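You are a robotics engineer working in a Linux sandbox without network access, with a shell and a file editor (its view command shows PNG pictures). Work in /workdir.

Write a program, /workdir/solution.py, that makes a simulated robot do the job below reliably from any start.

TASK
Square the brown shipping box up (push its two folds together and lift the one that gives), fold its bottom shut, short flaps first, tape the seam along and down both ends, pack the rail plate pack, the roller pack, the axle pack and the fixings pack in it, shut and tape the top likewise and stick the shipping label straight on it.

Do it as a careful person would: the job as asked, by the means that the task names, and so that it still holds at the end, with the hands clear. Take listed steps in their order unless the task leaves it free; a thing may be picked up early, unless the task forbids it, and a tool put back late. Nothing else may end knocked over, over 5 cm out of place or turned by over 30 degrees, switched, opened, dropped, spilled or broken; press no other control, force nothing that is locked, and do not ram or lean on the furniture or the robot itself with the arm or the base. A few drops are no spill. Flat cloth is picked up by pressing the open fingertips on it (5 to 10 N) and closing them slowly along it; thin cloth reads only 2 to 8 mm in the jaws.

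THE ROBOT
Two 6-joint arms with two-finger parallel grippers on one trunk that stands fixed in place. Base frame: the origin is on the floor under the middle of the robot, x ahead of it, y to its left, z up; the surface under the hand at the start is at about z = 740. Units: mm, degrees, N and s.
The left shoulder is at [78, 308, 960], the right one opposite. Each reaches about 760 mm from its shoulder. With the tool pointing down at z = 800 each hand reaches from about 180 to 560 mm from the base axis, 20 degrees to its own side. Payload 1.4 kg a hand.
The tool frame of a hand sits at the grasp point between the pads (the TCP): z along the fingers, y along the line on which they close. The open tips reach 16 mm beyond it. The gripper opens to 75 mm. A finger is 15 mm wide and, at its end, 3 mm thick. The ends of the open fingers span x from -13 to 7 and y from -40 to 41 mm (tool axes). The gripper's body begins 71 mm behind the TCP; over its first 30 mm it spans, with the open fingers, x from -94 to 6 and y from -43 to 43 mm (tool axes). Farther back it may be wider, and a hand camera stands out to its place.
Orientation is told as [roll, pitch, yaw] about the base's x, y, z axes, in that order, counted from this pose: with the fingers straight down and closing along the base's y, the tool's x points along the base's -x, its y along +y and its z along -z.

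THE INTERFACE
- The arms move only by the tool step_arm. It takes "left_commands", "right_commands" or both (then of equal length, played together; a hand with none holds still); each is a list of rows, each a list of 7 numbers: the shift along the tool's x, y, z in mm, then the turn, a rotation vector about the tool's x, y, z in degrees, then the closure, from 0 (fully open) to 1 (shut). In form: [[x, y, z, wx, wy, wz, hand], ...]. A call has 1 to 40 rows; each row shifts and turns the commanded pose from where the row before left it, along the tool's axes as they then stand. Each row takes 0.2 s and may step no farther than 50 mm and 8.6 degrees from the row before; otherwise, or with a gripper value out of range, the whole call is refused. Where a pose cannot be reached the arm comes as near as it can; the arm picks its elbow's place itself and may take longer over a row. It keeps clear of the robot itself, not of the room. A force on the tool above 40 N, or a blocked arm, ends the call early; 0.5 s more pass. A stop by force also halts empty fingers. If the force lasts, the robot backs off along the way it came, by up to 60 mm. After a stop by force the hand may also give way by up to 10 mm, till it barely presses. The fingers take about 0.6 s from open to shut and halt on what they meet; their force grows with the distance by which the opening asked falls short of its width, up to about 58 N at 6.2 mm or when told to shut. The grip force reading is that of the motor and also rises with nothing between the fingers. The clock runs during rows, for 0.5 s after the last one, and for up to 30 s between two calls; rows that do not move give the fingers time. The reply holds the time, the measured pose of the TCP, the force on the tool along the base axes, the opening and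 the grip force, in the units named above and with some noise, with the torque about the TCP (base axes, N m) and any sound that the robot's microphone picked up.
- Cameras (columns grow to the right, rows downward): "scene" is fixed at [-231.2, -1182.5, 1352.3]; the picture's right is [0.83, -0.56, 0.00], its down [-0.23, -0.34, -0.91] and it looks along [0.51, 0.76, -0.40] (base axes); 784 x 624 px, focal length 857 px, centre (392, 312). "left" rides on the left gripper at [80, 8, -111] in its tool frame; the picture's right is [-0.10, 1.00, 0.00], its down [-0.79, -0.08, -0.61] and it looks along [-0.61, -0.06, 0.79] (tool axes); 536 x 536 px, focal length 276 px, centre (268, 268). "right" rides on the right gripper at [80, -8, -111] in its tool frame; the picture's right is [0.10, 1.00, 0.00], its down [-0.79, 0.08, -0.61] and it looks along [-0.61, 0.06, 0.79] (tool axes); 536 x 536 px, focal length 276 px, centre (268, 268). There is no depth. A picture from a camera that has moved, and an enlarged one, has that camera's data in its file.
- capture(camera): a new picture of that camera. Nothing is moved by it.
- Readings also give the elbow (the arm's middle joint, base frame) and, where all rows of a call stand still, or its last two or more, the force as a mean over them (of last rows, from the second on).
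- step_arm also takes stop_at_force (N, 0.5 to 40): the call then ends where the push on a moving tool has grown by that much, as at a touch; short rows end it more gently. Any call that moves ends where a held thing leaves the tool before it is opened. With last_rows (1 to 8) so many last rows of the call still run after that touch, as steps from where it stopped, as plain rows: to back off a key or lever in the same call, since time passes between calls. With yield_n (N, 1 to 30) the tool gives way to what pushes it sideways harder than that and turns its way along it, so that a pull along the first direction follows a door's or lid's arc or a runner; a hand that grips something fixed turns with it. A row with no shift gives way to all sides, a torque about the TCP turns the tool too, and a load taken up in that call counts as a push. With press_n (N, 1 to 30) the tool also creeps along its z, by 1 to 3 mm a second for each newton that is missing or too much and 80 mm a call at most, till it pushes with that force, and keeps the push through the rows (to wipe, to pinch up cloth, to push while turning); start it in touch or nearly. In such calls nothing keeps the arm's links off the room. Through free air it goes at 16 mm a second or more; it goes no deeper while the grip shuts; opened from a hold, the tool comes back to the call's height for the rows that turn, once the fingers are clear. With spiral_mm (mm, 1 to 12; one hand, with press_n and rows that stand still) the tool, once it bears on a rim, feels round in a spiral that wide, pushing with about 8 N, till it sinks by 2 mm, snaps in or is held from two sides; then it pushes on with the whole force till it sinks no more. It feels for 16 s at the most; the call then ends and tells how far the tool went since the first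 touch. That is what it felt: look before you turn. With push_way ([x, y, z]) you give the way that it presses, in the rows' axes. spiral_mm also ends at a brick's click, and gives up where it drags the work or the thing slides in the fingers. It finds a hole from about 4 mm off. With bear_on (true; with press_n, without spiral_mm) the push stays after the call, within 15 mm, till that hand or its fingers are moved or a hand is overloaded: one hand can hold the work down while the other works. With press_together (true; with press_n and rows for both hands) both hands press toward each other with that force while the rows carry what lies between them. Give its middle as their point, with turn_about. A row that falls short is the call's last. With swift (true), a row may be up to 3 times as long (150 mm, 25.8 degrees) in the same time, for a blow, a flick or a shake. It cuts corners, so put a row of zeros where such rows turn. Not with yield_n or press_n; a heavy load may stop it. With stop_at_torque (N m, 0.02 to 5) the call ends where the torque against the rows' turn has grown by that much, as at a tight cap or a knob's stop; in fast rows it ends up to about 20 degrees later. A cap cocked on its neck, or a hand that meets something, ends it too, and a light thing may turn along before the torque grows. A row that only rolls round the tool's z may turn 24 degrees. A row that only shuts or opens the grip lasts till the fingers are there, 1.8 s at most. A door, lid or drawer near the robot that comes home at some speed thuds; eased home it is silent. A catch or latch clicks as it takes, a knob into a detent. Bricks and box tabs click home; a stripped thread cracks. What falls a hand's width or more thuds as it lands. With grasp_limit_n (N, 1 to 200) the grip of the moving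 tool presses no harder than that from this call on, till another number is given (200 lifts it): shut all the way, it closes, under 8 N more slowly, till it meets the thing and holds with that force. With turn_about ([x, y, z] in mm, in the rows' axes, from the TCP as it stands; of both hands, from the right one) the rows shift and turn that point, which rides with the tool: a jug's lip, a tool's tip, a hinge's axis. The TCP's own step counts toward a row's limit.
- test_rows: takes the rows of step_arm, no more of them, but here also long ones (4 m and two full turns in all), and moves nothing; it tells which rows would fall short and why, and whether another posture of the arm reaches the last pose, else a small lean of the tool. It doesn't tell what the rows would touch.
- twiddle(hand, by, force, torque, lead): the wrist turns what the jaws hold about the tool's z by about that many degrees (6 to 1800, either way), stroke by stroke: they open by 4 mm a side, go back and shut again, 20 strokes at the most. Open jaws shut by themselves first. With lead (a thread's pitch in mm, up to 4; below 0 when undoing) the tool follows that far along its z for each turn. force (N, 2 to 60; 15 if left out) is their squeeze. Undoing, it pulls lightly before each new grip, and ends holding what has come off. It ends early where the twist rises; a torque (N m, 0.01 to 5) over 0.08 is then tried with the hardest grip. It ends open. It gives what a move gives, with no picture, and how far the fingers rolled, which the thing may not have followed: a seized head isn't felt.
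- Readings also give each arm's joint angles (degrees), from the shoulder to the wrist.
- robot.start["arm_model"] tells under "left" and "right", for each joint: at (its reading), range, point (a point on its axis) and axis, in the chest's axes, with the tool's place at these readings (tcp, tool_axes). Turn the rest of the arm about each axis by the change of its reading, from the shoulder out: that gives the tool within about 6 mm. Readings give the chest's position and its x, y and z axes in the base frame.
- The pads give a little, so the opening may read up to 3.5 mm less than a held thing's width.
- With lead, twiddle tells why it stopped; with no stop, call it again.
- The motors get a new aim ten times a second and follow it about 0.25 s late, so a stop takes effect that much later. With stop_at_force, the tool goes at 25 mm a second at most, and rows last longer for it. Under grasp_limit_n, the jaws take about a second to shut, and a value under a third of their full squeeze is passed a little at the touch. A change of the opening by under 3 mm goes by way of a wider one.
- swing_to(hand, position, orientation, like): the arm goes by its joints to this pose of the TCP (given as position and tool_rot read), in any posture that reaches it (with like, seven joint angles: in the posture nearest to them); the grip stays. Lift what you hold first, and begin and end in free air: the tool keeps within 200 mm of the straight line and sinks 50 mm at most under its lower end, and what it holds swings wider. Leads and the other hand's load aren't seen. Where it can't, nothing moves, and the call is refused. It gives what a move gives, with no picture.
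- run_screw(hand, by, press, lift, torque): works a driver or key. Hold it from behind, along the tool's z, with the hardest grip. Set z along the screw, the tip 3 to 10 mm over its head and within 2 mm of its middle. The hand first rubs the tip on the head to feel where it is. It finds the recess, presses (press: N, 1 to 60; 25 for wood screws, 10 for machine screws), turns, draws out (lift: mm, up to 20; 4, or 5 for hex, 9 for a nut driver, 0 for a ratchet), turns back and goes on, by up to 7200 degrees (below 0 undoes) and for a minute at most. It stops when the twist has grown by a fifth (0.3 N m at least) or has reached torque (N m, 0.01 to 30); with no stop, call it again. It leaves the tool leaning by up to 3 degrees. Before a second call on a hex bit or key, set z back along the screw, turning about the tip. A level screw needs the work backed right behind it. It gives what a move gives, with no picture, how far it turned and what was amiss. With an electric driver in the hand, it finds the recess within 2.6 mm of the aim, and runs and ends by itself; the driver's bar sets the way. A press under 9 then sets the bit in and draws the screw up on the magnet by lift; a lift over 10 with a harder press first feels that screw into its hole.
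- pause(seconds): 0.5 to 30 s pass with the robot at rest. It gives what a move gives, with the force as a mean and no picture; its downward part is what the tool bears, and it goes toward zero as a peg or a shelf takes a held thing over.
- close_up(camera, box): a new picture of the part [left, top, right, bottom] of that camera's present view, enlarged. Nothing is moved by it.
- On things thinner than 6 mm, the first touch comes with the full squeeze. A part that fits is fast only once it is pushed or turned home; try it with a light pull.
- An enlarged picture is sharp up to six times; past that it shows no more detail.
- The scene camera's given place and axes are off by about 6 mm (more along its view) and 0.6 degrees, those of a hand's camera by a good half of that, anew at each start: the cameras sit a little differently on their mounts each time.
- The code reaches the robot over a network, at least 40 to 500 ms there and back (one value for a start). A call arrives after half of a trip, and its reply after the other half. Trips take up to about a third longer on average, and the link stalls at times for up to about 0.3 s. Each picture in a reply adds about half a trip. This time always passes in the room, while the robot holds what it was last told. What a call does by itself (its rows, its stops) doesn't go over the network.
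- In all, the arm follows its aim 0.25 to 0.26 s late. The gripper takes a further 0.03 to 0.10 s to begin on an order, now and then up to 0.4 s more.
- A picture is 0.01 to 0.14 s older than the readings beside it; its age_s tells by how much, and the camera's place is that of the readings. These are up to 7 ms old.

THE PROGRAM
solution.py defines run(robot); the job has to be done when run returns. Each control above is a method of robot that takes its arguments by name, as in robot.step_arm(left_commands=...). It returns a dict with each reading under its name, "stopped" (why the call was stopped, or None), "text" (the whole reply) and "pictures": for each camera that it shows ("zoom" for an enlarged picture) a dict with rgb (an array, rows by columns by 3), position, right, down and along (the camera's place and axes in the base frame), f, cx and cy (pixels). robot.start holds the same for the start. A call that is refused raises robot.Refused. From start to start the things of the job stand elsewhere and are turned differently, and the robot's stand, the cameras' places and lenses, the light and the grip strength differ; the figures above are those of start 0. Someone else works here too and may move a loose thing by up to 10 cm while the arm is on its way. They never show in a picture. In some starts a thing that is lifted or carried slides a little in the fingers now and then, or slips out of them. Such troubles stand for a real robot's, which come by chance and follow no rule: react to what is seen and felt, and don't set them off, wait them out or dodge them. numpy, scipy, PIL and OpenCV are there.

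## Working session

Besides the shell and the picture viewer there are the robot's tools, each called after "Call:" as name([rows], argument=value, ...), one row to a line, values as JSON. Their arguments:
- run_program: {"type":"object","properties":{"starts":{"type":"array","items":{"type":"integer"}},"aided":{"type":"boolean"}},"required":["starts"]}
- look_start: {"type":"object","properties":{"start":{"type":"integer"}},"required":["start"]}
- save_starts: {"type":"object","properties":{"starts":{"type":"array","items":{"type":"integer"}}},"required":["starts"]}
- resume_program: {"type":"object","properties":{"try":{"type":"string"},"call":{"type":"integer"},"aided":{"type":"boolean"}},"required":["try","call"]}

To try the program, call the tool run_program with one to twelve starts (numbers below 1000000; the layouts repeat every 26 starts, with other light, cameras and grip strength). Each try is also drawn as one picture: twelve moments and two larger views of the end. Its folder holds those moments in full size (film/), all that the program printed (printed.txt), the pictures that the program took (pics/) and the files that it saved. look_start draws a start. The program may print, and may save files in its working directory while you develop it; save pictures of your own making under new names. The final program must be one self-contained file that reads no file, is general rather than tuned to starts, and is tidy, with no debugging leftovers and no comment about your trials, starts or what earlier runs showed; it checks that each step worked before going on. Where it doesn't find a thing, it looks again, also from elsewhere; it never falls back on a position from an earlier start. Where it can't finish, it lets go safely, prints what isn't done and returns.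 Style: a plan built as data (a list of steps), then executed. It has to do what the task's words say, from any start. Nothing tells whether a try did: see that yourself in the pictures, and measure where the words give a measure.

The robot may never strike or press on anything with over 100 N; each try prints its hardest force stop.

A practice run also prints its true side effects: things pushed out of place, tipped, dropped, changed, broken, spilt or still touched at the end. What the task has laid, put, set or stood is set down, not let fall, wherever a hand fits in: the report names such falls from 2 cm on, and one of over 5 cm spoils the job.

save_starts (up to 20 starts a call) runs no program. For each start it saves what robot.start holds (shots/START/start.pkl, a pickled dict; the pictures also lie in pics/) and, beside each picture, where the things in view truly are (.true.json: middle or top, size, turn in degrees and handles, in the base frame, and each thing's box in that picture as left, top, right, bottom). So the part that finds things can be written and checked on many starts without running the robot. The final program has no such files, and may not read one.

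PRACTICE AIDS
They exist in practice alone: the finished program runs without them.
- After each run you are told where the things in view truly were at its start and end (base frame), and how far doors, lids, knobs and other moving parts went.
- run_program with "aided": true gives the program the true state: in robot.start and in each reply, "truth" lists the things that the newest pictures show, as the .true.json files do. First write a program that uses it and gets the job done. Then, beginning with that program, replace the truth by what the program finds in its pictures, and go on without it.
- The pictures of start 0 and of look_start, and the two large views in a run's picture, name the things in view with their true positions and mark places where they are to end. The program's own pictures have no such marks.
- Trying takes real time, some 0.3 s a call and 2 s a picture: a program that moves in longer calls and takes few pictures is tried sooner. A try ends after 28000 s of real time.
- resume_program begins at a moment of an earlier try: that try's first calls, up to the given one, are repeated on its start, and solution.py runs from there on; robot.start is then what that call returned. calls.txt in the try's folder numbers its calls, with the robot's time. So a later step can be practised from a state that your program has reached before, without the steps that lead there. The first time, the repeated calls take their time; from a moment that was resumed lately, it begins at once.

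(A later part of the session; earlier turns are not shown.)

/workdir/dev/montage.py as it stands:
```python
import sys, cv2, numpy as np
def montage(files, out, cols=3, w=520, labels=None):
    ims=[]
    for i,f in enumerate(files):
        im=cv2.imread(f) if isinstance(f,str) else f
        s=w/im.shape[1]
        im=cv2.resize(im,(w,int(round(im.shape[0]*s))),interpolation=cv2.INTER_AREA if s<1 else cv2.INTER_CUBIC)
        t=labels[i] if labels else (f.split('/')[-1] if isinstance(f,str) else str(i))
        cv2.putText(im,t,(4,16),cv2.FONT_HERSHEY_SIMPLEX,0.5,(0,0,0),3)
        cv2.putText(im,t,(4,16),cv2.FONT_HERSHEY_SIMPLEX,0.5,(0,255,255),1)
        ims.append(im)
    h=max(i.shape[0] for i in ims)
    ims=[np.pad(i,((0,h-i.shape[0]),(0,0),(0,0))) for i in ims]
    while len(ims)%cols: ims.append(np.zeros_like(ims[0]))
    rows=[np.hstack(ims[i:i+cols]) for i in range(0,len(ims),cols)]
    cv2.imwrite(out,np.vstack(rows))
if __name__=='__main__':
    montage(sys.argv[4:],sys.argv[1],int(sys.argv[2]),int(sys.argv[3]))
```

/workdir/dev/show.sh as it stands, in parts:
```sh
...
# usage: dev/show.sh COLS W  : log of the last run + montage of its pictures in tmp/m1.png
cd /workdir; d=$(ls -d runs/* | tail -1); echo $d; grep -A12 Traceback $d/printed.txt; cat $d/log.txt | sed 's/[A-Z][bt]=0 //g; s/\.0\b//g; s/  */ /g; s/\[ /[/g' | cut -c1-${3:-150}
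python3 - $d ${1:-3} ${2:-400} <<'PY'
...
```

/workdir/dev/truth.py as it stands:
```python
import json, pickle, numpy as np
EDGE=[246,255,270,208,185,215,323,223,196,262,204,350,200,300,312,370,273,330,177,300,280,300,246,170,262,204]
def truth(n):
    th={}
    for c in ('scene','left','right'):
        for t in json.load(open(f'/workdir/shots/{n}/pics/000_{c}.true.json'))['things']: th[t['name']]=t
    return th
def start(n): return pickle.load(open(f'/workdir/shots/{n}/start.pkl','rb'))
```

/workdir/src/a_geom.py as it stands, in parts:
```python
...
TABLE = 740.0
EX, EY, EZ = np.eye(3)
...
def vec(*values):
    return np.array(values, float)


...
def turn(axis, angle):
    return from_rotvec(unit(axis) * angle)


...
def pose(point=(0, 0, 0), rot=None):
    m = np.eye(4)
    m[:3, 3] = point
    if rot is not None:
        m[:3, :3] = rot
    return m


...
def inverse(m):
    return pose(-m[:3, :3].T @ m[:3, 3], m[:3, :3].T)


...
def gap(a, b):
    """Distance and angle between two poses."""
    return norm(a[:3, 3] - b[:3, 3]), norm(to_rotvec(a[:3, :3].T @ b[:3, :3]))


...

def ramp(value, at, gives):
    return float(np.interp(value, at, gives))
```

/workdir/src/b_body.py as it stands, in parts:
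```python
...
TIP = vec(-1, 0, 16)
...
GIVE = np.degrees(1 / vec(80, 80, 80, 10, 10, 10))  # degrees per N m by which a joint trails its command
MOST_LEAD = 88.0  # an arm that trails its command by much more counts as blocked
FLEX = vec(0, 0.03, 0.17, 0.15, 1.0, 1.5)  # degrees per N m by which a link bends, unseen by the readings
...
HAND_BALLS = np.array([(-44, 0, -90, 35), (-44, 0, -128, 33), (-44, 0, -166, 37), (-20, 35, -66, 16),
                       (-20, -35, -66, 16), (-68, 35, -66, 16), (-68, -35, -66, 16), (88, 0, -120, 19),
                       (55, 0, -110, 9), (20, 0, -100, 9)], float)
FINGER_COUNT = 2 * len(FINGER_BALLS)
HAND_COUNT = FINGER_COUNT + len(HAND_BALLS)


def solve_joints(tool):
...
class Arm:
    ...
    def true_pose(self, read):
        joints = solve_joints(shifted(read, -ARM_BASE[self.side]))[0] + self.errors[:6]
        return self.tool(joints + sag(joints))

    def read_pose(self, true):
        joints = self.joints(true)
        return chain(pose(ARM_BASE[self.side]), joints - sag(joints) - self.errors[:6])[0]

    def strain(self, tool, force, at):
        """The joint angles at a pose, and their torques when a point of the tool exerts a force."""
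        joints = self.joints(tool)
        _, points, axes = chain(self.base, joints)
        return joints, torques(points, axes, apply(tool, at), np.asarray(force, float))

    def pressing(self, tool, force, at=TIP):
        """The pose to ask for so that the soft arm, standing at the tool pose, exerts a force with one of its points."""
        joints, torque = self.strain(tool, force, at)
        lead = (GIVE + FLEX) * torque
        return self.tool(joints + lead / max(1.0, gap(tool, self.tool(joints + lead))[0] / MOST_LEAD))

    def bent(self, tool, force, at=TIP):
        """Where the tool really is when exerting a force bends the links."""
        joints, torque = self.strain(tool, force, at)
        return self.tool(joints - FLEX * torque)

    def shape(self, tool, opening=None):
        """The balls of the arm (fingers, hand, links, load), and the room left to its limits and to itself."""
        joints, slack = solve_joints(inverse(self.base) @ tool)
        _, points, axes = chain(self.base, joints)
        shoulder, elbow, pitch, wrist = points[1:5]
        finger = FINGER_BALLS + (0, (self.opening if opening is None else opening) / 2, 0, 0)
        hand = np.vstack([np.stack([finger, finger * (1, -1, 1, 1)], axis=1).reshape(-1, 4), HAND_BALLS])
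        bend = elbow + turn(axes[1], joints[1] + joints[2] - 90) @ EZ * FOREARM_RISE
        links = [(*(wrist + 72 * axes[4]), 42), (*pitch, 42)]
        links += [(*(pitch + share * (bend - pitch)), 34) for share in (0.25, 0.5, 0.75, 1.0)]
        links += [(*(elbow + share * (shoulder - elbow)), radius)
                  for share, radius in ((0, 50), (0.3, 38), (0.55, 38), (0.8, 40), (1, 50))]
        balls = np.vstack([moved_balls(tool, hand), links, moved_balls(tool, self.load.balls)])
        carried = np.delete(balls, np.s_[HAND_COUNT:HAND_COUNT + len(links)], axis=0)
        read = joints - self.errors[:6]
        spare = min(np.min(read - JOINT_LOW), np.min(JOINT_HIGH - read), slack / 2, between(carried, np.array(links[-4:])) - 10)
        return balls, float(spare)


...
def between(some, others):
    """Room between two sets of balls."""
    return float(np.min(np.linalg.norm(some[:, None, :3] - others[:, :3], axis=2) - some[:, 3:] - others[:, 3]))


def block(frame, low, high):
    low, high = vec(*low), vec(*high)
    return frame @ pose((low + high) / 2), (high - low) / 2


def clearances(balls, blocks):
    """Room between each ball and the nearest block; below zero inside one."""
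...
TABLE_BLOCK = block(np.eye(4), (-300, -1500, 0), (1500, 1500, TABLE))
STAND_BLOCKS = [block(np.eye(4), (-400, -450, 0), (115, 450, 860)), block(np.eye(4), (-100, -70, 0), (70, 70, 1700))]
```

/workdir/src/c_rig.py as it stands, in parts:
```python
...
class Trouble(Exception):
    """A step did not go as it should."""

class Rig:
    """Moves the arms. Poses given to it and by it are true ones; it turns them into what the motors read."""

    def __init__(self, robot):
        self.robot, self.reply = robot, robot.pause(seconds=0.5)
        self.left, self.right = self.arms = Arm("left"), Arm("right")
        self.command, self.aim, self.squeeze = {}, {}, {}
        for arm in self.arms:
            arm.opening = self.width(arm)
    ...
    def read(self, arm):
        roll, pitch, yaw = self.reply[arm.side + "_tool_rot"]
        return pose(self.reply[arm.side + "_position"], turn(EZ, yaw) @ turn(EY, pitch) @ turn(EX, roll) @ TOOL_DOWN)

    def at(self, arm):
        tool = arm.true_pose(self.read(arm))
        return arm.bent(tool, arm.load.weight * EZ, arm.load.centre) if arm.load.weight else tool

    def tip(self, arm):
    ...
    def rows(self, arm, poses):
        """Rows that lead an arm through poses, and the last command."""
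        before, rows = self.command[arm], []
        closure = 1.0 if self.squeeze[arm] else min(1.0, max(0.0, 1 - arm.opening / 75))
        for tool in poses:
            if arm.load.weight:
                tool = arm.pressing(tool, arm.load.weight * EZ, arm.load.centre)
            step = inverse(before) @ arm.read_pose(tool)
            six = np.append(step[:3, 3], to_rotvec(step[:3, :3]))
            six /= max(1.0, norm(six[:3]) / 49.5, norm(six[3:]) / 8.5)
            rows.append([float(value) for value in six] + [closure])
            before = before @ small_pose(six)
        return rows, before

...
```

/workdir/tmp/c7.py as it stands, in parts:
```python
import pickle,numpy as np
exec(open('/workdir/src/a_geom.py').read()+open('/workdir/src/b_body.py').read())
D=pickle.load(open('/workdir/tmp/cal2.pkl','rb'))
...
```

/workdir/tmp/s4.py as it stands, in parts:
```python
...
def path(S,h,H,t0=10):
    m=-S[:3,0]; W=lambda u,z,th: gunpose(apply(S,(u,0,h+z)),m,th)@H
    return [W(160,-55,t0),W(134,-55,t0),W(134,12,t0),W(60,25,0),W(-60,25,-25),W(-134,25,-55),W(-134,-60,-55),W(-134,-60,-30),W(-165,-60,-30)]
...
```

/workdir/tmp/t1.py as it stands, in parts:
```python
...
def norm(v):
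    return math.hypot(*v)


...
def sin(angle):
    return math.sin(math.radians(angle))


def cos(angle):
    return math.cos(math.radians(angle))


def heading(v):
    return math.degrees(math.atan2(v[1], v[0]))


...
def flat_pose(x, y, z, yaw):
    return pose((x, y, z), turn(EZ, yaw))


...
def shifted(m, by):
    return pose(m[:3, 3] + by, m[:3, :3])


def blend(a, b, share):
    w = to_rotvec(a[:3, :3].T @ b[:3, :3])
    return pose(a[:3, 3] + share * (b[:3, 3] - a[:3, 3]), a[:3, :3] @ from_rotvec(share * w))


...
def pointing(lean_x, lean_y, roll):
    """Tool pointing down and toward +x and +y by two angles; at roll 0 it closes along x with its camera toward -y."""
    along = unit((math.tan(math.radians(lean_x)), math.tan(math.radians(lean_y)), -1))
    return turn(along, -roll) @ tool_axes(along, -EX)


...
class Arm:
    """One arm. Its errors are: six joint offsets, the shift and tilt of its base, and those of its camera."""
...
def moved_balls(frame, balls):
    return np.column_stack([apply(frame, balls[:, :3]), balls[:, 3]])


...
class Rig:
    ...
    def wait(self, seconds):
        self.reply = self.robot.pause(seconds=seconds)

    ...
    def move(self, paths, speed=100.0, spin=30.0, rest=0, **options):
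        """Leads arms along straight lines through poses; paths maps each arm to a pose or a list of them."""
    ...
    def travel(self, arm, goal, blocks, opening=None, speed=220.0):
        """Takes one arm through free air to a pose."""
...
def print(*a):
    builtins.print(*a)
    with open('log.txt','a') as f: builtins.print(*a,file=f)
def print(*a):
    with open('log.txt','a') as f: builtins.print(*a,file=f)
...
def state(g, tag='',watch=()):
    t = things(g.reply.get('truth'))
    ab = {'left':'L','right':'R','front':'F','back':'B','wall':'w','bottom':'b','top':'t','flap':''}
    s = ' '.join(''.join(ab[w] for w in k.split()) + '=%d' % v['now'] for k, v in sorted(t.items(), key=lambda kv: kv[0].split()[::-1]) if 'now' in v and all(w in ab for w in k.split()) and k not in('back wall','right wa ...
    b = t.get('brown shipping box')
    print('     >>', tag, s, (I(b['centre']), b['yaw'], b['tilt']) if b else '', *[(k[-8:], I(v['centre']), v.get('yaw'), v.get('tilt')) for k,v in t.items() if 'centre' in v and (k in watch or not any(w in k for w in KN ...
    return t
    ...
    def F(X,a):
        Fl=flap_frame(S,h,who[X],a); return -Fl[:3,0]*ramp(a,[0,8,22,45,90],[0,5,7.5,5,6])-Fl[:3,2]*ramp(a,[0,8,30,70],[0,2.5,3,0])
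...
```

```bash
cd /workdir; python3 - <<'E'
import sys; sys.path.insert(0,'dev')
from truth import *
for n in range(26):
    t=truth(n); miss=[k for k in ('brown shipping box','rail plate pack','roller pack','axle pack','fixings pack','shipping label','red tape gun') if k not in t]
    if miss: print(n,miss)
E
sed -i "s/b=t\['brown shipping box'\]; rect/b=t.get('brown shipping box',{'centre':[0,0,0],'yaw':0}); rect/" tmp/map.py; python3 tmp/map.py
```

```text
0 ['brown shipping box', 'red tape gun']
1 ['red tape gun']
2 ['red tape gun']
3 ['red tape gun']
4 ['red tape gun']
5 ['brown shipping box', 'red tape gun']
6 ['brown shipping box', 'red tape gun']
7 ['red tape gun']
8 ['brown shipping box', 'red tape gun']
9 ['brown shipping box', 'red tape gun']
10 ['red tape gun']
11 ['red tape gun']
12 ['red tape gun']
13 ['red tape gun']
14 ['red tape gun']
15 ['brown shipping box']
16 ['brown shipping box', 'red tape gun']
17 ['red tape gun']
18 ['brown shipping box', 'red tape gun']
19 ['red tape gun']
20 ['brown shipping box', 'red tape gun']
21 ['red tape gun']
22 ['brown shipping box', 'red tape gun']
23 ['brown shipping box', 'red tape gun']
24 ['brown shipping box', 'red tape gun']
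25 ['brown shipping box', 'red tape gun']
```

View /workdir/tmp/map.png

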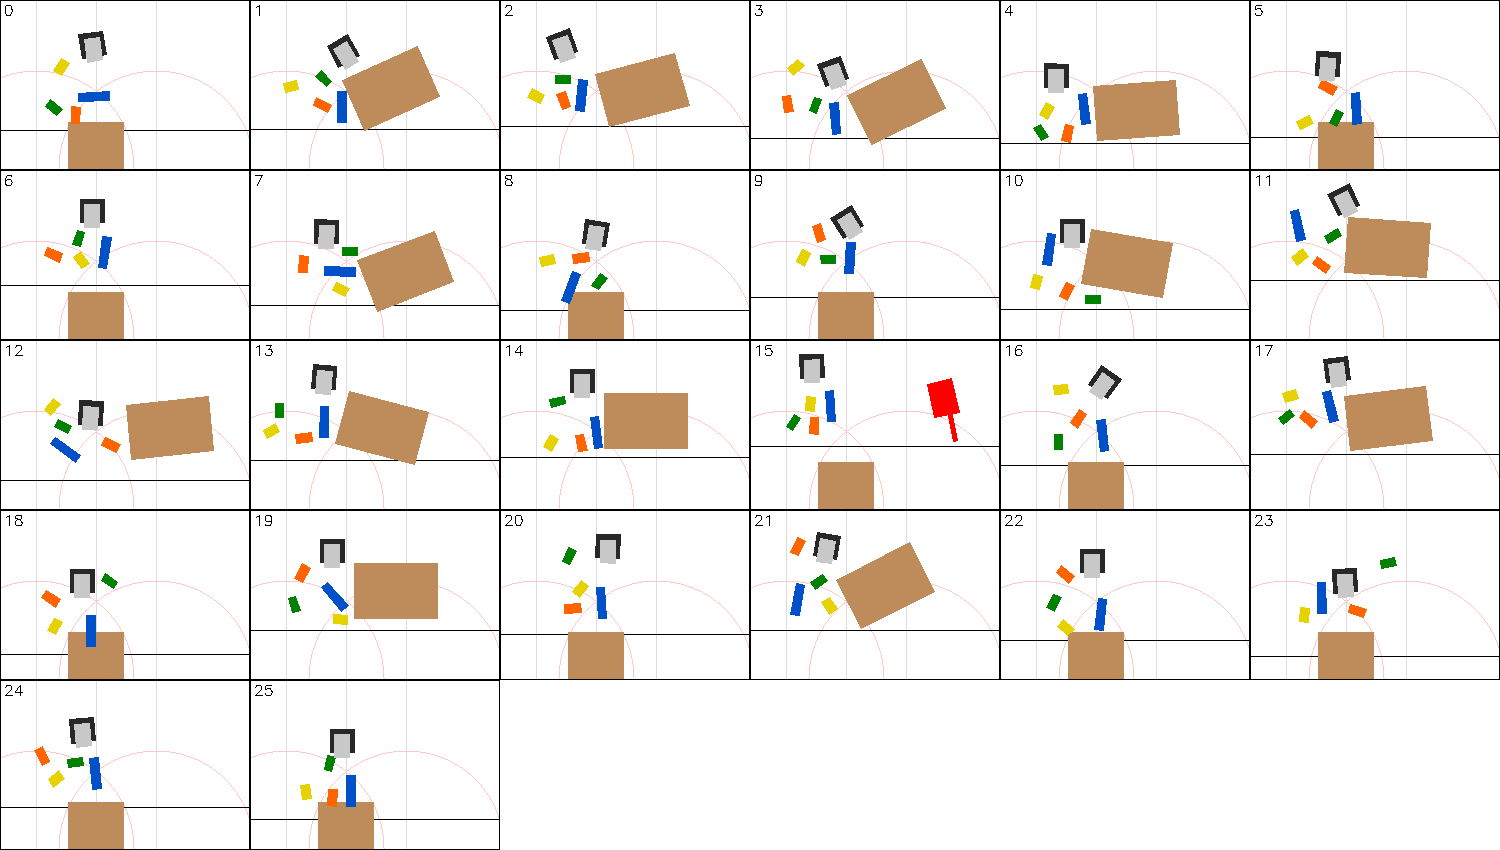

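```bash
cd /workdir; cat dev/vis.py; python3 - <<'E'
import sys; sys.path.insert(0,'dev')
from truth import *
for k,v in truth(2).items():
    if 'flap' in k or 'wall' in k: print({a:b for a,b in v.items() if a!='box'})
print(truth(15)['red tape gun'])
E
head -30 runs/021_start2/log.txt | sed 's/[A-Z][bt]=0 //g; s/\.0\b//g; s/  */ /g; s/\[ /[/g' | cut -c1-110; sed -n '/^def run/,$p' runs/043_start2/solution.py; sed -n '/^def run/,$p' runs/040_start2/solution.py;  sed -n '/^def run/,$p' runs/032_start2/solution.py
```

```text
import sys, pickle, json, glob
sys.path.insert(0,'/workdir/src_old'); sys.path.insert(0,'/workdir/dev')
from a_geom import *
from montage import montage
np.set_printoptions(precision=2,suppress=True,linewidth=170)
def things(t):
    if isinstance(t, dict): t = t.get('things', t)
    return {x['name'].replace('brown shipping box ', ''): x for x in t or []}
def campose(p):
    R=np.column_stack([p['right'],p['down'],p['along']]); u,s,v=np.linalg.svd(R)
    return pose(p['position'],u@v)
def proj(p,P,T=None):
    c=apply(inverse(campose(p) if T is None else T),P)
    return c[...,:2]/c[...,2:]*p['f']+[p['cx']-.5,p['cy']-.5]
def back(p,uv,z,T=None):
    T=campose(p) if T is None else T
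    uv=np.atleast_2d(np.array(uv,float))
    d=np.column_stack([(uv[:,0]+.5-p['cx'])/p['f'],(uv[:,1]+.5-p['cy'])/p['f'],np.ones(len(uv))])@T[:3,:3].T
    return T[:3,3]+d*((z-T[2,3])/d[:,2:])
def loadpic(path):
    d=json.load(open(path.replace('.png','.json'))); d['rgb']=cv2.imread(path)[...,::-1].copy(); return d
def ortho(p,F,xr,yr,s=1.0,T=None):
    xs=np.arange(xr[0],xr[1],1/s); ys=np.arange(yr[1],yr[0],-1/s)
    X,Y=np.meshgrid(xs,ys); P=apply(F,np.stack([X,Y,0*X],-1))
    uv=proj(p,P,T).astype(np.float32)
    return cv2.remap(np.ascontiguousarray(p['rgb'][...,::-1]),uv[...,0],uv[...,1],cv2.INTER_CUBIC)
def grid(im,xr,yr,s,step=20):
    for x in range(int(np.ceil(xr[0]/step))*step,int(xr[1]),step):
        for y in range(int(np.ceil(yr[0]/step))*step,int(yr[1]),step):
            cv2.drawMarker(im,(int(round((x-xr[0])*s)),int(round((yr[1]-y)*s))),(255,255,0),cv2.MARKER_CROSS,4)
        cv2.putText(im,str(x),(int((x-xr[0])*s)-8,12),0,.35,(0,255,255),1)
    for y in range(int(np.ceil(yr[0]/step))*step,int(yr[1]),step): cv2.putText(im,str(y),(0,int((yr[1]-y)*s)+4),0,.35,(0,255,255),1)
    return im
def truth_of(n):
    th={}
    for c in ('scene','left','right'): th.update(things(json.load(open(f'/workdir/shots/{n}/pics/000_{c}.true.json'))))
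    return th
def flat_of(th):
    if 'brown shipping box' in th:
        b=th['brown shipping box']; return flat_pose(*b['centre'][:2],740,b['yaw'])
    b=th['inside']; return flat_pose(*b['top'][:2],740,b['yaw'])@pose((0,45,0))
exec(open('/workdir/src_old/b_body.py').read())
{'name': 'brown shipping box left bottom flap', 'centre': [332.0, -140.0, 749.0], 'handles': [[306.0, -175.0, 750.0]], 'moves': 'turns', 'axis': [0.26, -0.96, 0.03], 'pivot': [374.0, -129.0, 749.0], 'now': 0.0, 'shut_open': [90.0, 0.0]}
{'name': 'brown shipping box front bottom flap', 'centre': [338.0, -175.0, 742.0], 'handles': [[294.0, -146.0, 742.0]], 'moves': 'turns', 'axis': [-0.26, 0.96, 0.0], 'pivot': [379.0, -164.0, 742.0], 'now': 0.0, 'shut_open': [90.0, 0.0]}
{'name': 'brown shipping box left wall', 'centre': [419.0, -116.0, 749.0], 'moves': 'turns', 'axis': [-0.96, -0.26, 0.0], 'pivot': [441.0, -198.0, 750.0], 'now': 2.0, 'shut_open': [90.0, 0.0]}
{'name': 'brown shipping box left top flap', 'centre': [506.0, -93.0, 749.0], 'handles': [[539.0, -84.0, 749.0]], 'moves': 'turns', 'axis': [-0.26, 0.96, -0.03], 'pivot': [464.0, -104.0, 749.0], 'now': 0.0, 'shut_open': [90.0, 0.0]}
{'name': 'brown shipping box front top flap', 'centre': [519.0, -126.0, 742.0], 'handles': [[552.0, -116.0, 742.0]], 'moves': 'turns', 'axis': [0.26, -0.96, 0.0], 'pivot': [477.0, -137.0, 742.0], 'now': 0.0, 'shut_open': [90.0, 0.0]}
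{'name': 'brown shipping box back bottom flap', 'centre': [382.0, -339.0, 752.0], 'handles': [[359.0, -386.0, 752.0]], 'moves': 'turns', 'axis': [0.26, -0.96, 0.0], 'pivot': [424.0, -327.0, 752.0], 'now': 0.0, 'shut_open': [90.0, 0.0]}
{'name': 'brown shipping box back wall', 'centre': [473.0, -314.0, 752.0], 'moves': 'turns', 'axis': [-0.96, -0.26, 0.0], 'pivot': [504.0, -430.0, 750.0], 'now': 178.0, 'shut_open': [90.0, 0.0]}
{'name': 'brown shipping box right bottom flap', 'centre': [395.0, -372.0, 745.0], 'handles': [[355.0, -354.0, 744.0]], 'moves': 'turns', 'axis': [-0.26, 0.96, -0.03], 'pivot': [437.0, -360.0, 745.0], 'now': -0.0, 'shut_open': [90.0, 0.0]}
{'name': 'brown shipping box right wall', 'centre': [482.0, -348.0, 745.0], 'moves': 'turns', 'axis': [-0.96, -0.26, 0.0], 'pivot': [460.0, -266.0, 743.0], 'now': 2.0, 'shut_open': [90.0, 0.0]}
{'name': 'red tape gun', 'centre': [543.0, -501.0, 769.0], 'size': [307.0, 125.0, 58.0], 'yaw': 12.0, 'tilt': 0, 'foot_top_z': [740.0, 798.0], 'handles': [[456.0, -538.0, 769.0]], 'box': [0, 222, 75, 346]}
15 l at 383,2,763 err 2,0,23 F -7,9,15 w0
18 l at 383,-12,763 err 26,-26,36 F -2,1,9 w0
20 l at 383,-15,765 err 0,21,0 F -3,9,8 w0
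20 r at 488,-405,748 err 36,-49,11 F 2,-9,4 w0
21 f14 l at 383,-16,766 err -3,28,-7 F -4,13,10 w0
21 f14 r at 484,-404,764 err 38,-60,3 F 4,-11,-1 w0
 >> Bw=178 Lw=2 Rw=2 ([425, -129, 746], -76, 2)
22 f18 l at 383,-16,766 err -9,43,-21 F -5,15,9 w0
22 f18 r at 483,-402,766 err 52,-80,2 F 4,-15,0 w0
 >> Bw=172 Lw=7 Rw=7 ([424, -129, 742], -77, 0)
26 l at 383,-13,764 err 18,-15,28 F -1,2,12 w0
26 r at 473,-323,894 err 14,-19,7 F 0,-4,3 w0
 >> Bw=116 Lw=63 Rw=63 ([429, -130, 743], -75, 0)
 >> Bw=167 Lw=13 Rw=13 ([426, -130, 742], -76, 0)
 >> Bw=167 Lw=13 Rw=13 ([426, -130, 742], -76, 0)
 STOPPED stopped in row 9 (left hand): the force on the tool passed its limit at 40 N (the readings are from a
80:13 20:13 92:13 20:13 100:13 -30:13 20:13 110:13 -10:13 20:13 120:13 -5:13 20:13 120:13 -5:13 20:13 120:13 -
def run(robot):
    g=restore(rig2(robot),ST); S=flat_pose(403.5,-91,740,-78); h=186.5; g.trim=vec(-5,0,0,0); top=h+15.5
    th=lambda u: ramp(-u,[-130,-15,130],[10,5,-55])
    roll(g,S,[(150,133,10,0,0)],'near'); roll(g,S,[(135.5,133,10,-4,0)],'wall')
    for z in (160,185,197,203,209,215,221):
        p=roll(g,S,[(135.5,z,10,-4,0)],'up')
        if p[2]>top-5: break
    else: return
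    zoom(g,apply(S,(100,0,h)),150)
    p=roll(g,S,[(108,top,10,0,0),(108,top,10,0,-6)],'top')
    if p[2]<top-8: return
    for u in (85,55,25): roll(g,S,[(u,top,th(u),0,-6)],'top')
    A=g.left; T=g.at(A); g.move({A:[T,shifted(T,(0,0,30))]}); state(g); zoom(g,apply(S,(50,0,h)),200)
    g.move({A:[shifted(T,(-20,120,70)),pose((330,400,980),turn(EY,-20)@TOOL_DOWN),pose((535,300,865),tool_axes((.17,-1,-.5),(-1,0,0)))]})
    for u in (-10,-45,-80,-105): roll(g,S,[(u,top,th(u),0,-6)],'top')
    zoom(g,apply(S,(-50,0,h)),200)
    roll(g,S,[(-117,top,-55,0,-4)],'edge'); roll(g,S,[(-128,top,-55,0,-2),(-137,top-15,-55,0,0)],'over'); hzoom(g,'left',apply(S,(-120,0,h-20)),200)
    for z in (170,150,135): roll(g,S,[(-135.5,z,-55,1.5,0)],'down')
    hzoom(g,'left',apply(S,(-120,0,h-20)),200)
def run(robot):
    g=rig2(robot); S=flat_pose(406,-96,740,-81); h=186.5
    longs5(g,S,h,20)
    if not MOCK: S=standS(g)
    bl=ROOM2+box_blocks(S,h,AJAR); park(g,g.left,bl)
    take_gun(g,gunG((512,-561),-10),bl)
    H=hold(g,S,h,-60)
    g.travel(g.right,gunpose(S,180,140,10)@HR,ROOM2+box_blocks(S,h,SHUT))
    roll_to(g,S,[(160,140,10,0,0)],'near'); snap(g,'scene')
    roll_to(g,S,[(135.5,140,10,0,0),(135.5,140,10,-4,0)],'wall')
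    roll_to(g,S,[(135.5,186,10,-4,0)],'up'); zoom(g,apply(S,(100,0,h)),300)
    roll_to(g,S,[(132,198,8,-3,-3),(120,202,5,0,-5),(60,202,5,0,-5)],'top'); zoom(g,apply(S,(100,0,h)),300)
    print([ (k,v) for k,v in things(g.reply['truth']).items() if 'tape' in k])
def run(robot):
    g=rig2(robot); S=flat_pose(407,-98,740,-81)
    shorts2(g,S,186.5)
    longs2(g,S,186.5)
```

```bash
cd /workdir; cp -r src src_v1; python3 - <<'E'
import re
p='/workdir/src/b_body.py'; s=open(p).read()
a=s.index('    def pressing('); b=s.index('    def shape(')
s=s[:a]+'''    def pressing(self, tool, force, at=TIP):
        """The pose to ask for so that the soft arm, standing at the tool pose, exerts a force with one of its points."""
        joints, torque = self.strain(tool, force, at)
        lead = GIVE * torque
        return self.tool(joints + lead / max(1.0, gap(tool, self.tool(joints + lead))[0] / MOST_LEAD))

    def against_load(self, tool, give):
        """The pose that results where each joint yields to lifting the load by so many degrees per N m."""
        if not self.load.weight:
            return tool
        joints, torque = self.strain(tool, self.load.weight * EZ, self.load.centre)
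        return self.tool(joints + give * torque)

'''+s[b:]
open(p,'w').write(s)
p='/workdir/src/a_geom.py'; s=open(p).read()
s=s.replace('''def ramp(''','''def level(v):
    return vec(v[0], v[1], 0)


def ramp(''')
open(p,'w').write(s)
p='/workdir/src/c_rig.py'; s=open(p).read()
s=s.replace('''        tool = arm.true_pose(self.read(arm))
        return arm.bent(tool, arm.load.weight * EZ, arm.load.centre) if arm.load.weight else tool
''','''        return arm.against_load(arm.true_pose(self.read(arm)), -FLEX)
''')
s=s.replace('''            if arm.load.weight:
                tool = arm.pressing(tool, arm.load.weight * EZ, arm.load.centre)
            step = inverse(before) @ arm.read_pose(tool)
''','''            step = inverse(before) @ arm.read_pose(arm.against_load(tool, GIVE + FLEX))
''')
s=s.replace('''class Rig:''','''def tip_at(point, axes, at=TIP):
    """The tool pose that has these axes and puts one of the tool's points at a place."""
    return pose(np.asarray(point, float) - axes @ at, axes)


def posture_room(arm, cases, opening, enough=-1e9):
    """The least room over cases of a tool pose, blocks and maybe the other arm's balls; the fingertips may touch."""
    least = 99.0
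    for tool, blocks, *others in cases:
        balls, spare = arm.shape(tool, opening)
        room = clearances(balls, blocks)
        least = min(least, 2 * spare, room[FINGER_COUNT:ARM_COUNT].min(), room[8:FINGER_COUNT].min() + 18, 2 * room[4:8].min() + 30,
                    *(between(balls, other) - 10 for other in others))
        if least < enough:
            break
    return least


def best_posture(arm, cases, low, high, opening=0.0, tries=200):
    """Seeks, between two bounds, the numbers whose cases leave an arm the most room; returns them and that room."""
    chance, low, high = np.random.default_rng(0), vec(*low), vec(*high)
    seeds = sorted(chance.uniform(low, high, (tries, len(low))), key=lambda seed: -posture_room(arm, cases(*seed), opening, -40))
    found = []
    for numbers in seeds[:3]:
        room = posture_room(arm, cases(*numbers), opening)
        for spread in np.linspace(0.16, 0.01, tries):
            step = chance.normal(0, spread, len(low)) * (chance.random(len(low)) < 0.6)
            trial = np.clip(numbers + (high - low) * step, low, high)
            gained = posture_room(arm, cases(*trial), opening, room)
            if gained > room:
                numbers, room = trial, gained
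        found.append((numbers, room))
    return max(found, key=lambda pair: pair[1])


def choose(arm, cases, low, high, opening=0.0):
    numbers, room = best_posture(arm, cases, low, high, opening)
    if room < -6:
        raise Trouble("the %s arm has no room for this" % arm.side)
    return numbers


class Rig:''')
open(p,'w').write(s)
p='/workdir/src/b_body.py'; s=open(p).read()
s=s.replace("HAND_COUNT = FINGER_COUNT + len(HAND_BALLS)\n","HAND_COUNT = FINGER_COUNT + len(HAND_BALLS)\nARM_COUNT = HAND_COUNT + 11\n").replace("np.s_[HAND_COUNT:HAND_COUNT + len(links)]","np.s_[HAND_COUNT:ARM_COUNT]")
open(p,'w').write(s)
E
cat > src/d_things.py <<'E'
# ---------------------------------------------------------------- the things

CARD, FLAP = 3.5, 85.0
HALF_LENGTH, HALF_WIDTH, HALF_DEPTH = 120.0, 85.0, 50.7  # from the box's middle to its creases
END_WALL = HALF_LENGTH + CARD
# A flap: the way its wall faces, that wall's distance from the middle, half the flap's width, and how much lower it is creased.
FLAPS = {"left": (180, HALF_LENGTH, 82, CARD), "right": (0, HALF_LENGTH, 82, CARD),
         "far": (90, HALF_WIDTH, 117, 0), "near": (-90, HALF_WIDTH, 117, 0)}
FLAT_ENDS = (-HALF_LENGTH - 2, HALF_LENGTH + 2 * HALF_WIDTH)
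PACKS = {"rail plate": vec(155, 43, 28), "roller": vec(82, 44, 30), "axle": vec(74, 40, 22), "fixings": vec(70, 46, 34)}
LABEL, LABEL_HEIGHT = vec(76, 114), 75.0
GUN_HEIGHT = 29.0
GUN_BALLS = np.array([(0, 0, 15, 13), (0, 0, -15, 13), (-35, 15, 0, 28), (-80, 60, 0, 32), (-104, 85, 0, 32),
                      (-128, 60, 0, 32), (-104, 35, 0, 32), (-230, 36, 0, 18), (-275, 36, 0, 18)], float)


class Box:
    """The opened box. Its frame lies on the table under its middle, x along it to the right and y away from the robot.

    The upper flaps are those on top or, while it lies on a wall, those toward the robot; 0 is open and 90 shut.
    """

    def __init__(self, frame, lying=True, upper=None, lower=None, skew=0.0):
        self.frame, self.lying, self.skew = frame, lying, skew
        self.upper, self.lower = dict(upper or dict.fromkeys(FLAPS, 0.0)), dict(lower or dict.fromkeys(FLAPS, 0.0))

    def moved(self, frame, tumbled=False):
        """The box at another place; tumbled, it has rolled away from the robot by a quarter turn."""
        if tumbled and not self.lying:
            return Box(frame, True, self.lower, self.upper, -self.skew)
        return Box(frame, self.lying and not tumbled, self.upper, self.lower, self.skew)

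    @property
    def height(self):
        return HALF_WIDTH + CARD if self.lying else HALF_DEPTH + (CARD if self.lower["near"] > 45 else FLAP)

    @property
    def top(self):
        return self.height + HALF_DEPTH + CARD

    @property
    def middle(self):
        return self.frame @ pose(self.height * EZ, turn(EX, 90 * self.lying))

    def flap(self, name, angle, lower=False):
        """The frame of a flap: on its crease, with x out of its outer face and z toward its edge."""
        facing, distance, _, drop = FLAPS[name]
        wall = self.middle @ pose(rot=turn(EX, 180 * lower)) @ pose((HALF_DEPTH - drop) * EZ, turn(EZ, facing))
        return wall @ pose(distance * EX, turn(EY, -angle))

    def blocks(self, **angles):
        blocks = []
        for name, (_, _, half, drop) in FLAPS.items():
            blocks.append(block(self.flap(name, 0), (0, -half - 6, drop - 2 * HALF_DEPTH), (CARD, half + 6, drop)))
            for frame in (self.flap(name, angles.get(name, self.upper[name])), self.flap(name, self.lower[name], lower=True)):
                blocks.append(block(frame, (0, -half, 0), (CARD, half, FLAP)))
        return blocks


class Scene:
    """Where the things were last seen or put.

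    The flat box's frame lies under the middle of its long wall on the left; a pack's is its middle, with x along it; the
    gun's is its roller, with x toward the nose and y toward the blade; the feeder's lies under its label, with y along that.
    """

    def __init__(self):
        self.edge = self.flat = self.box = self.gun = self.gun_home = self.feeder = None
        self.packs, self.packed = {}, {}

    def blocks(self, *without):
        """What stands in the arms' way."""
        blocks = STAND_BLOCKS + [TABLE_BLOCK]
        if self.feeder is not None:
            blocks.append(block(self.feeder, (-60, -34, 0), (60, 86, LABEL_HEIGHT + 1)))
            blocks.append(block(pose((self.feeder[0, 3] + 90, 0, TABLE), turn(EY, 15)), (0, -900, 0), (200, 900, 300)))
            if "label" not in without:
                blocks.append(block(self.feeder, (*-LABEL / 2, LABEL_HEIGHT - 2), (*LABEL / 2, LABEL_HEIGHT + 2)))
        if self.gun is not None and "gun" not in without:
            blocks.append(block(self.gun, (-160, -12, -GUN_HEIGHT), (12, 114, GUN_HEIGHT)))
            blocks.append(block(self.gun, (-290, 26, -16), (-160, 46, 16)))
        if self.box is not None and "box" not in without:
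            blocks += self.box.blocks()
        return blocks + [(frame, PACKS[name] / 2) for name, frame in self.packs.items() if name not in without]


E
```

```text
(no output)
```

```bash
cd /workdir; cat > src/k_square.py <<'E'
# ---------------------------------------------------------------- squaring the box up

TIP_CORNERS = np.array([(x, y, 0) for x in (-7, 7) for y in (-3, 3)], float)
WEDGE = vec(-45, 0, -23)  # the hollow of the fingers' sloping edge


def touching(point, normal, axes):
    """The pose in which the shut fingertips touch a surface at a point."""
    return tip_at(point + normal * np.max(TIP_CORNERS @ axes.T @ -normal), axes)


def rising_fold(angle):
    """Where the right fold is, in the flat box's frame, when the short walls stand at an angle."""
    return vec(HALF_LENGTH + 2 * HALF_WIDTH * cos(angle) + CARD * sin(angle), 0, CARD + (2 * HALF_WIDTH + 2) * sin(angle))


def tube_blocks(flat, angle):
    half = HALF_DEPTH + FLAP
    blocks = [block(flat @ pose((u, 0, CARD), turn(EY, -angle)), (0, -half, -CARD), (2 * HALF_WIDTH, half, CARD))
              for u in (-HALF_LENGTH, HALF_LENGTH)]
    return blocks + [block(flat @ pose(rising_fold(angle)), (-2 * END_WALL, -half, -CARD), (0, half, 0))]


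def backing_pose(flat, angle, away, up, lean_y, roll):
    """The left fingertips stand on the table behind the left fold, and lean back as the wall rises."""
    axes = pointing(ramp(angle, (25, 70), (30, 45)), lean_y, roll)
    return flat @ touching(vec(FLAT_ENDS[0] - 5 - away, 0, up), EZ, axes)


def lifting_pose(flat, angle, away, up, lean_x, lean_y, late_x, late_y):
    """The right fingers carry the fold on their flat side, then roll round to hook it; also tells where they touch it."""
    late, hooked = ramp(angle, (60, 85), (0, 1)), ramp(angle, (85, 100), (0, 1))
    axes = pointing(lean_x + late * (late_x - lean_x), lean_y + late * (late_y - lean_y), 90 * late)
    depth = ramp(angle, (0, 20, 60), (CARD, CARD, 20))
    beside = vec(-1 - 25 * sin(90 * late), (2 + 0.3 * depth) * cos(90 * late), TIP[2] - depth)
    contact = beside + hooked * (WEDGE - beside)
    return flat @ tip_at(rising_fold(angle) + (away, 0, up + (1 - late) * 7 * abs(sin(lean_y))), axes, contact), contact


def plan_squaring(job):
    left, right = job.rig.arms
    flat, blocks = job.scene.flat, job.scene.blocks()
    tubes = {angle: blocks + tube_blocks(flat, angle) for angle in (0, 60, 75, 98, 135)}
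    backing = choose(left, lambda *lean: [(backing_pose(flat, angle, away, 0, *lean), tubes[angle])
                                          for angle, away in ((98, 0), (0, 15))], (-10, -10), (35, 10))
    lifting = choose(right, lambda *lean: [(lifting_pose(flat, angle, away, 0, *lean)[0], tubes[angle])
                                           for angle, away in ((0, 20), (60, 0), (75, 0), (98, 0), (135, 0))],
                     (-4, -10, -22, -8), (4, 35, 0, 12))
    return (lambda angle, away=0, up=0: backing_pose(job.scene.flat, angle, away, up, *backing),
            lambda angle, away=0, up=0: lifting_pose(job.scene.flat, angle, away, up, *lifting))


def square_box(job):
    """Pushes the two folds together, lifts the right one, and holds the walls past square until their creases have set."""
    rig, scene = job.rig, job.scene
    left, right = rig.arms
    backing, lifting = plan_squaring(job)
    blocks = scene.blocks() + tube_blocks(scene.flat, 0)
    rig.travel(left, backing(0, 15, 50), blocks, 0)
    rig.travel(right, lifting(0, 20, 50)[0], blocks, 0)
    along = scene.flat[:3, 0]

    def squeeze(stages, speed=70):
        paths = {left: [], right: []}
        for angle, push, down in stages:
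            tool, contact = lifting(angle)
            paths[left].append(left.pressing(backing(angle), 0.8 * push * along - ramp(push, (3, 12), (3, 8)) * EZ))
            paths[right].append(right.pressing(tool, -push * along - down * EZ, contact))
        rig.move(paths, speed=speed, rest=1)

    rig.move({left: [backing(0, 12, 4), backing(0, 0, 2)], right: [lifting(0, 18, 0)[0], lifting(0, 6, -1)[0]]}, speed=60)
    squeeze([(0, 0, 1), (0, 12, 1.5)])
    for push in (15, 19, 23):
        squeeze([(8, push, 0)])
    squeeze([(angle, ramp(angle, (0, 15, 30, 50, 70), (19, 16, 10, 5.5, 3)), 0) for angle in range(10, 31, 5)])
    squeeze([(angle, ramp(angle, (0, 15, 30, 50, 70), (19, 16, 10, 5.5, 3)), 0) for angle in range(35, 61, 5)])
    squeeze([(angle, 2.5, 0) for angle in range(65, 86, 5)])
    right.opening = 55
    squeeze([(90, 2.5, 1), (98, 2, 4)])
    rig.move({left: [backing(98), backing(98, 25, 25), backing(98, 130, 110)]})

    def overbend(angles, down):
        rig.move({right: [right.pressing(lifting(angle)[0], -down * (EZ + 0.3 * along), WEDGE) for angle in angles]}, speed=60, rest=1)

    overbend(range(100, 136, 5), 4.5)
    rig.wait(25)
    overbend(range(135, 84, -5), 0)
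    rig.move({right: [lifting(85, 25)[0], lifting(85, 45, 45)[0]]})
    scene.box, scene.flat = Box(scene.flat), None


E
cat > src/l_carry.py <<'E'
# ---------------------------------------------------------------- carrying and turning the box
# The box hangs between the shut left fingertips, a pivot, and the open right ones, which turn it.

CLAMP_FORCE, CLAMP_POINT, TUMBLE_HEIGHT = 8.0, vec(6, 0, 16), 190.0


def pivot_pose(axle, away, lean_x, lean_y, roll):
    return axle @ touching(-(END_WALL + away) * EX, -EX, pointing(lean_x, lean_y, roll))


def fork_pose(axle, away, cone, sweep):
    across = vec(0, cos(sweep), -sin(sweep))
    along, side = across * sin(cone) - EX * cos(cone), -across * cos(cone) - EX * sin(cone)
    return axle @ tip_at((END_WALL + away) * EX, np.column_stack([side, np.cross(along, side), along]), CLAMP_POINT)


def plan_carry(job, goal, tumble):
    """The stages of a move of the box, as frames on its axle with its turn; the hands' poses for them; the room left."""
    left, right = job.rig.arms
    box, blocks = job.scene.box, job.scene.blocks("box")
    after, angle = box.moved(goal, tumble), 90.0 * tumble
    first, last = (box.height, after.height) if tumble else [max(box.height, 72.0)] * 2
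    lifted = TUMBLE_HEIGHT if tumble else first + (4 if job.scene.packed else 22)
    stages = [(shifted(blend(box.frame, goal, share), lifted * EZ), share * angle) for share in np.linspace(0, 1, 7)]
    stages = [(shifted(box.frame, first * EZ), 0.0), *stages, (shifted(goal, last * EZ), angle)]
    checks = [(stages[i], away, blocks + state.blocks()) for i, state in ((0, box), (-1, after)) for away in (0, 40)]
    checks += [(stages[i], 0, blocks) for i in (1, 4, 7)]

    def fork_cases(cone, sweep):
        for (axle, turned), away, near in checks:
            tool = fork_pose(axle, away, cone, sweep + turned)
            yield tool, near
            if near is blocks:
                yield right.pressing(tool, -CLAMP_FORCE * axle[:3, 0]), []

    pivot, left_room = best_posture(left, lambda *lean: [(pivot_pose(axle, away, *lean), near) for (axle, _), away, near in checks],
                                    (38, -25, -50), (62, 45, 50), tries=80)
    (cone, sweep), right_room = best_posture(right, fork_cases, (22, -15), (46, 110), 75, tries=80)

    def hands(stage, away=0.0, force=0.0):
        axle, turned = stage
        return {left: left.pressing(pivot_pose(axle, away, *pivot), force * axle[:3, 0]),
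                right: right.pressing(fork_pose(axle, away, cone, sweep + turned), -force * axle[:3, 0], CLAMP_POINT)}

    return stages, hands, min(left_room, right_room)


def together(moments):
    """Turns a list of poses by arm into lists of poses by arm."""
    return {arm: [moment[arm] for moment in moments] for arm in moments[0]}


def carry_box(job, goal, tumble=False):
    rig, scene = job.rig, job.scene
    stages, hands, room = plan_carry(job, goal, tumble)
    if room < -6:
        raise Trouble("the arms have no room to move the box")
    for arm, tool in hands(stages[0], 40).items():
        rig.travel(arm, tool, scene.blocks(), 75 * (arm is rig.right))
    rig.move(together([hands(stages[0]), hands(stages[0], 0, CLAMP_FORCE)]), speed=60, rest=1)
    rig.move(together([hands(stage, 0, CLAMP_FORCE) for stage in stages[1:-1]]), speed=90, spin=22)
    axle, turned = stages[-1]
    rig.move(hands((shifted(axle, -2 * EZ), turned), 0, CLAMP_FORCE), speed=60, rest=1)
    rig.move(together([hands(stages[-1]), hands(stages[-1], 40)]), speed=60)
    scene.box = scene.box.moved(goal, tumble)


E
cat > dev/scan.py <<'E'
import sys,glob,time; sys.path.insert(0,'/workdir/dev')
exec(''.join(open(f).read() for f in sorted(glob.glob('/workdir/src/*.py'))))
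from truth import *
np.set_printoptions(precision=1,suppress=True,linewidth=170)
from types import SimpleNamespace as NS
def fake():
    l,r=Arm('left'),Arm('right'); return NS(rig=NS(arms=(l,r),left=l,right=r),scene=Scene())
def layout(n):
    j=fake(); t=truth(n); s=j.scene; s.edge=EDGE[n%26]
    if 'brown shipping box' in t: b=t['brown shipping box']; s.flat=flat_pose(*b['centre'][:2],740,b['yaw'])
    else: b=t['brown shipping box inside']; s.flat=flat_pose(*b['top'][:2],740,b['yaw'])@pose((0,45,0))
    b=t['shipping label']; s.feeder=flat_pose(*b['centre'][:2],740,b['yaw'])
    s.packs={k:flat_pose(*t[k+' pack']['centre'],t[k+' pack']['yaw']) for k in PACKS}
    return j
E
cat > tmp/s1.py <<'E'
exec(open('/workdir/dev/scan.py').read())
def choose(arm,cases,low,high,opening=0):
    p,r=best_posture(arm,cases,low,high,opening,tries=60); print('  %s %3.0f %s'%(arm.side[0],r,p.round()),end=''); return p
for n in range(26):
    j=layout(n); j.scene.packs={}; F=j.scene.flat; print(n,F[:2,3].round(),round(heading(F[:3,0])),end=''); plan_squaring(j)
    fb=j.scene.feeder; pts=np.array([(x,y,z,0) for x in np.linspace(-60,60,9) for y in np.linspace(-34,86,9) for z in (40,75)]+[(x,-57,75,0) for x in (-38,0,38)])
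    b=moved_balls(fb,pts); print('  feeder gap',[round(clearances(b,tube_blocks(F,a)).min()) for a in (90,110,135)])
E
time python3 tmp/s1.py
```

```text
0 [ 433. -244.] -62  l  12 [-0. 10.]  r  -5 [-0. 21.  0. -8.]  feeder gap [112, 116, 121]
1 [ 423. -149.] -66  l  12 [-0. 10.]  r  13 [ 2. 17.  0. -0.]  feeder gap [56, 70, 66]
2 [ 428. -150.] -75  l  12 [-0. 10.]  r  13 [ 2. 23.  0. -0.]  feeder gap [133, 119, 110]
3 [ 355. -178.] -64  l  12 [-0. 10.]  r  13 [ 2. 23.  0. -0.]  feeder gap [53, 56, 60]
4 [ 342. -117.] -86  l  12 [-0. 10.]  r  13 [ 2. 23.  0. -0.]  feeder gap [124, 92, 36]
5 [ 426. -218.] -90  l  12 [-0. 10.]  r  13 [ 2. 23.  0. -0.]  feeder gap [127, 95, 38]
6 [ 495. -215.] -90  l  12 [ 2. 10.]  r  13 [ 2. 23.  0. -0.]  feeder gap [52, 24, 0]
7 [ 364. -220.] -69  l  12 [-0. 10.]  r  12 [ 3.  5.  0. -7.]  feeder gap [127, 115, 100]
8 [ 405. -243.] -83  l  12 [-0. 10.]  r  13 [ 2. 23.  0. -0.]  feeder gap [52, 26, 3]
9 [ 437. -204.] -100  l  11 [ 7. 10.]  r  13 [ 2. 23.  0. -0.]  feeder gap [23, -3, -2]
10 [447. -71.] -100  l  -9 [32.  9.]  r  13 [ 2. 17.  0. -0.]  feeder gap [21, -3, -3]
11 [ 517. -124.] -94  l  12 [ 3. 10.]  r  13 [ 2. 23.  0. -0.]  feeder gap [18, 0, 11]
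12 [ 452. -286.] -84  l  11 [12. 10.]  r  13 [ 2. 23.  0. -0.]  feeder gap [114, 83, 29]
13 [482. -98.] -105  l  11 [ 8. 10.]  r  13 [ 2. 17.  0. -0.]  feeder gap [66, 38, -2]
14 [ 495. -165.] -90  l  12 [-0. 10.]  r  13 [ 2. 23.  0. -0.]  feeder gap [52, 24, 0]
15 [523. -90.] -96  l  12 [ 5. 10.]  r  13 [ 2. 26.  0. -0.]  feeder gap [98, 70, 28]
16 [ 421. -218.] -76  l  12 [-0. 10.]  r  13 [ 2. 23.  0. -0.]  feeder gap [84, 85, 89]
17 [ 499. -127.] -83  l  12 [-0. 10.]  r  13 [ 2. 23.  0. -0.]  feeder gap [55, 53, 54]
18 [ 345. -165.] -90  l  12 [-0. 10.]  r  13 [ 2. 23.  0. -0.]  feeder gap [52, 24, 0]
19 [ 495. -165.] -90  l  12 [-0. 10.]  r  13 [ 2. 23.  0. -0.]  feeder gap [52, 24, 0]
20 [ 513. -198.] -91  l  12 [ 6. 10.]  r  13 [ 2. 23.  0. -0.]  feeder gap [7, 1, 5]
21 [ 483. -123.] -63  l  12 [-0. 10.]  r  13 [-1. 35.  0. -0.]  feeder gap [85, 90, 96]
22 [ 445. -215.] -90  l  12 [-0. 10.]  r  13 [ 2. 23.  0. -0.]  feeder gap [52, 24, 0]
23 [ 371. -255.] -83  l  12 [-0. 10.]  r  13 [ 2. 23.  0. -0.]  feeder gap [58, 30, 6]
24 [ 394. -175.] -72  l  12 [-0. 10.]  r  13 [ 2. 23.  0. -0.]  feeder gap [94, 94, 101]
25 [ 395. -215.] -90  l  12 [-0. 10.]  r  13 [ 2. 23.  0. -0.]  feeder gap [52, 24, 0]
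real	0m11.693s
user	0m11.714s
sys	0m0.060s
```

```bash
cd /workdir; python3 - <<'E'
p='/workdir/src/c_rig.py'; s=open(p).read()
a=s.index('def best_posture('); b=s.index('class Rig:')
s=s[:a]+'''def best_posture(arm, cases, spans, opening=0.0, tries=100):
    """Seeks the numbers whose cases leave an arm ample room; spans holds the least, the usual and the most of each."""
    chance, (low, usual, high) = np.random.default_rng(0), np.array(spans, float).T

    def merit(numbers, enough=-1e9):
        oddness = 4 * norm((numbers - usual) / (high - low))
        return min(30, posture_room(arm, cases(*numbers), opening, enough + oddness)) - oddness

    found = []
    for numbers in [usual] + sorted(chance.uniform(low, high, (tries, len(low))), key=lambda seed: -merit(seed, -40))[:2]:
        best = merit(numbers)
        for spread in np.linspace(0.16, 0.01, tries):
            trial = np.clip(numbers + (high - low) * chance.normal(0, spread, len(low)) * (chance.random(len(low)) < 0.6), low, high)
            gained = merit(trial, best)
            if gained > best:
                numbers, best = trial, gained
        found.append((numbers, best))
    return max(found, key=lambda pair: pair[1])


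def choose(arm, cases, spans, opening=0.0, tries=100):
    numbers, room = best_posture(arm, cases, spans, opening, tries)
    if room < -8:
        raise Trouble("the %s arm has no room for this" % arm.side)
    return numbers


'''+s[b:]
s=s.replace("room[8:FINGER_COUNT].min() + 18, 2 * room[4:8].min() + 30","2 * room[8:FINGER_COUNT].min() + 18, 4 * room[4:8].min() + 40")
open(p,'w').write(s)
p='/workdir/src/l_carry.py'; s=open(p).read()
s=s.replace("(38, -25, -50), (62, 45, 50), tries=80)","[(38, 50, 62), (-25, 15, 45), (-50, 0, 50)], tries=40)").replace("(22, -15), (46, 110), 75, tries=80)","[(22, 32, 46), (-15, 60 - 40 * tumble, 110)], 75, tries=40)")
open(p,'w').write(s)
E
cat > tmp/s2.py <<'E'
exec(open('/workdir/dev/scan.py').read())
SH=dict.fromkeys(FLAPS,90.)
j=fake()
for yaw in (-105,-90,-75):
  print('yaw',yaw)
  for x in (300,350,400,470):
    row=''
    for y in (60,-20,-100,-180):
        F=flat_pose(x,y,740,yaw); o=[]
        for b in (Box(F),Box(F,False,SH),Box(F,True,None,SH)):
            j.scene.box=b; o.append(plan_carry(j,F,True)[2])
        row+=' | %4d %4d %4d'%tuple(o)
    print(x,row,flush=True)
E
time python3 tmp/s2.py
```

```text
yaw -105
300  |  -45  -45  -45 |    8    0  -14 |   11    5   -1 |   -8   -8   -8
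350  |  -34  -33  -36 |   14   11    1 |   23   21    6 |   11   11   12
400  |  -26  -25  -26 |   12   14   11 |   28   29   12 |   14   18   15
470  |  -18  -18  -18 |   13   14   13 |   29   29   17 |   15   19   12
yaw -90
300  |    9    9    8 |   26   22    8 |   12   12   10 |   -4    0   -4
350  |   17   18   15 |   27   29   14 |   14   16   14 |    0    0    0
400  |   23   24   19 |   27   29   16 |   12   15   13 |   -2    0   -2
470  |   29   29   22 |   24   29   17 |    7   11    6 |  -12   -7  -12
yaw -75
300  |   28   28   15 |   15   18   12 |    2    3    2 |  -15  -15  -15
350  |   25   29   16 |   11   14    9 |   -1    0   -1 |  -23  -23  -22
400  |   20   26   15 |    4    7    4 |  -11   -8  -11 |  -39  -38  -63
470  |    8   16   11 |  -10   -6   -9 |  -28  -25  -30 |  -76  -73  -67
real	1m31.346s
user	1m31.463s
sys	0m0.024s
```

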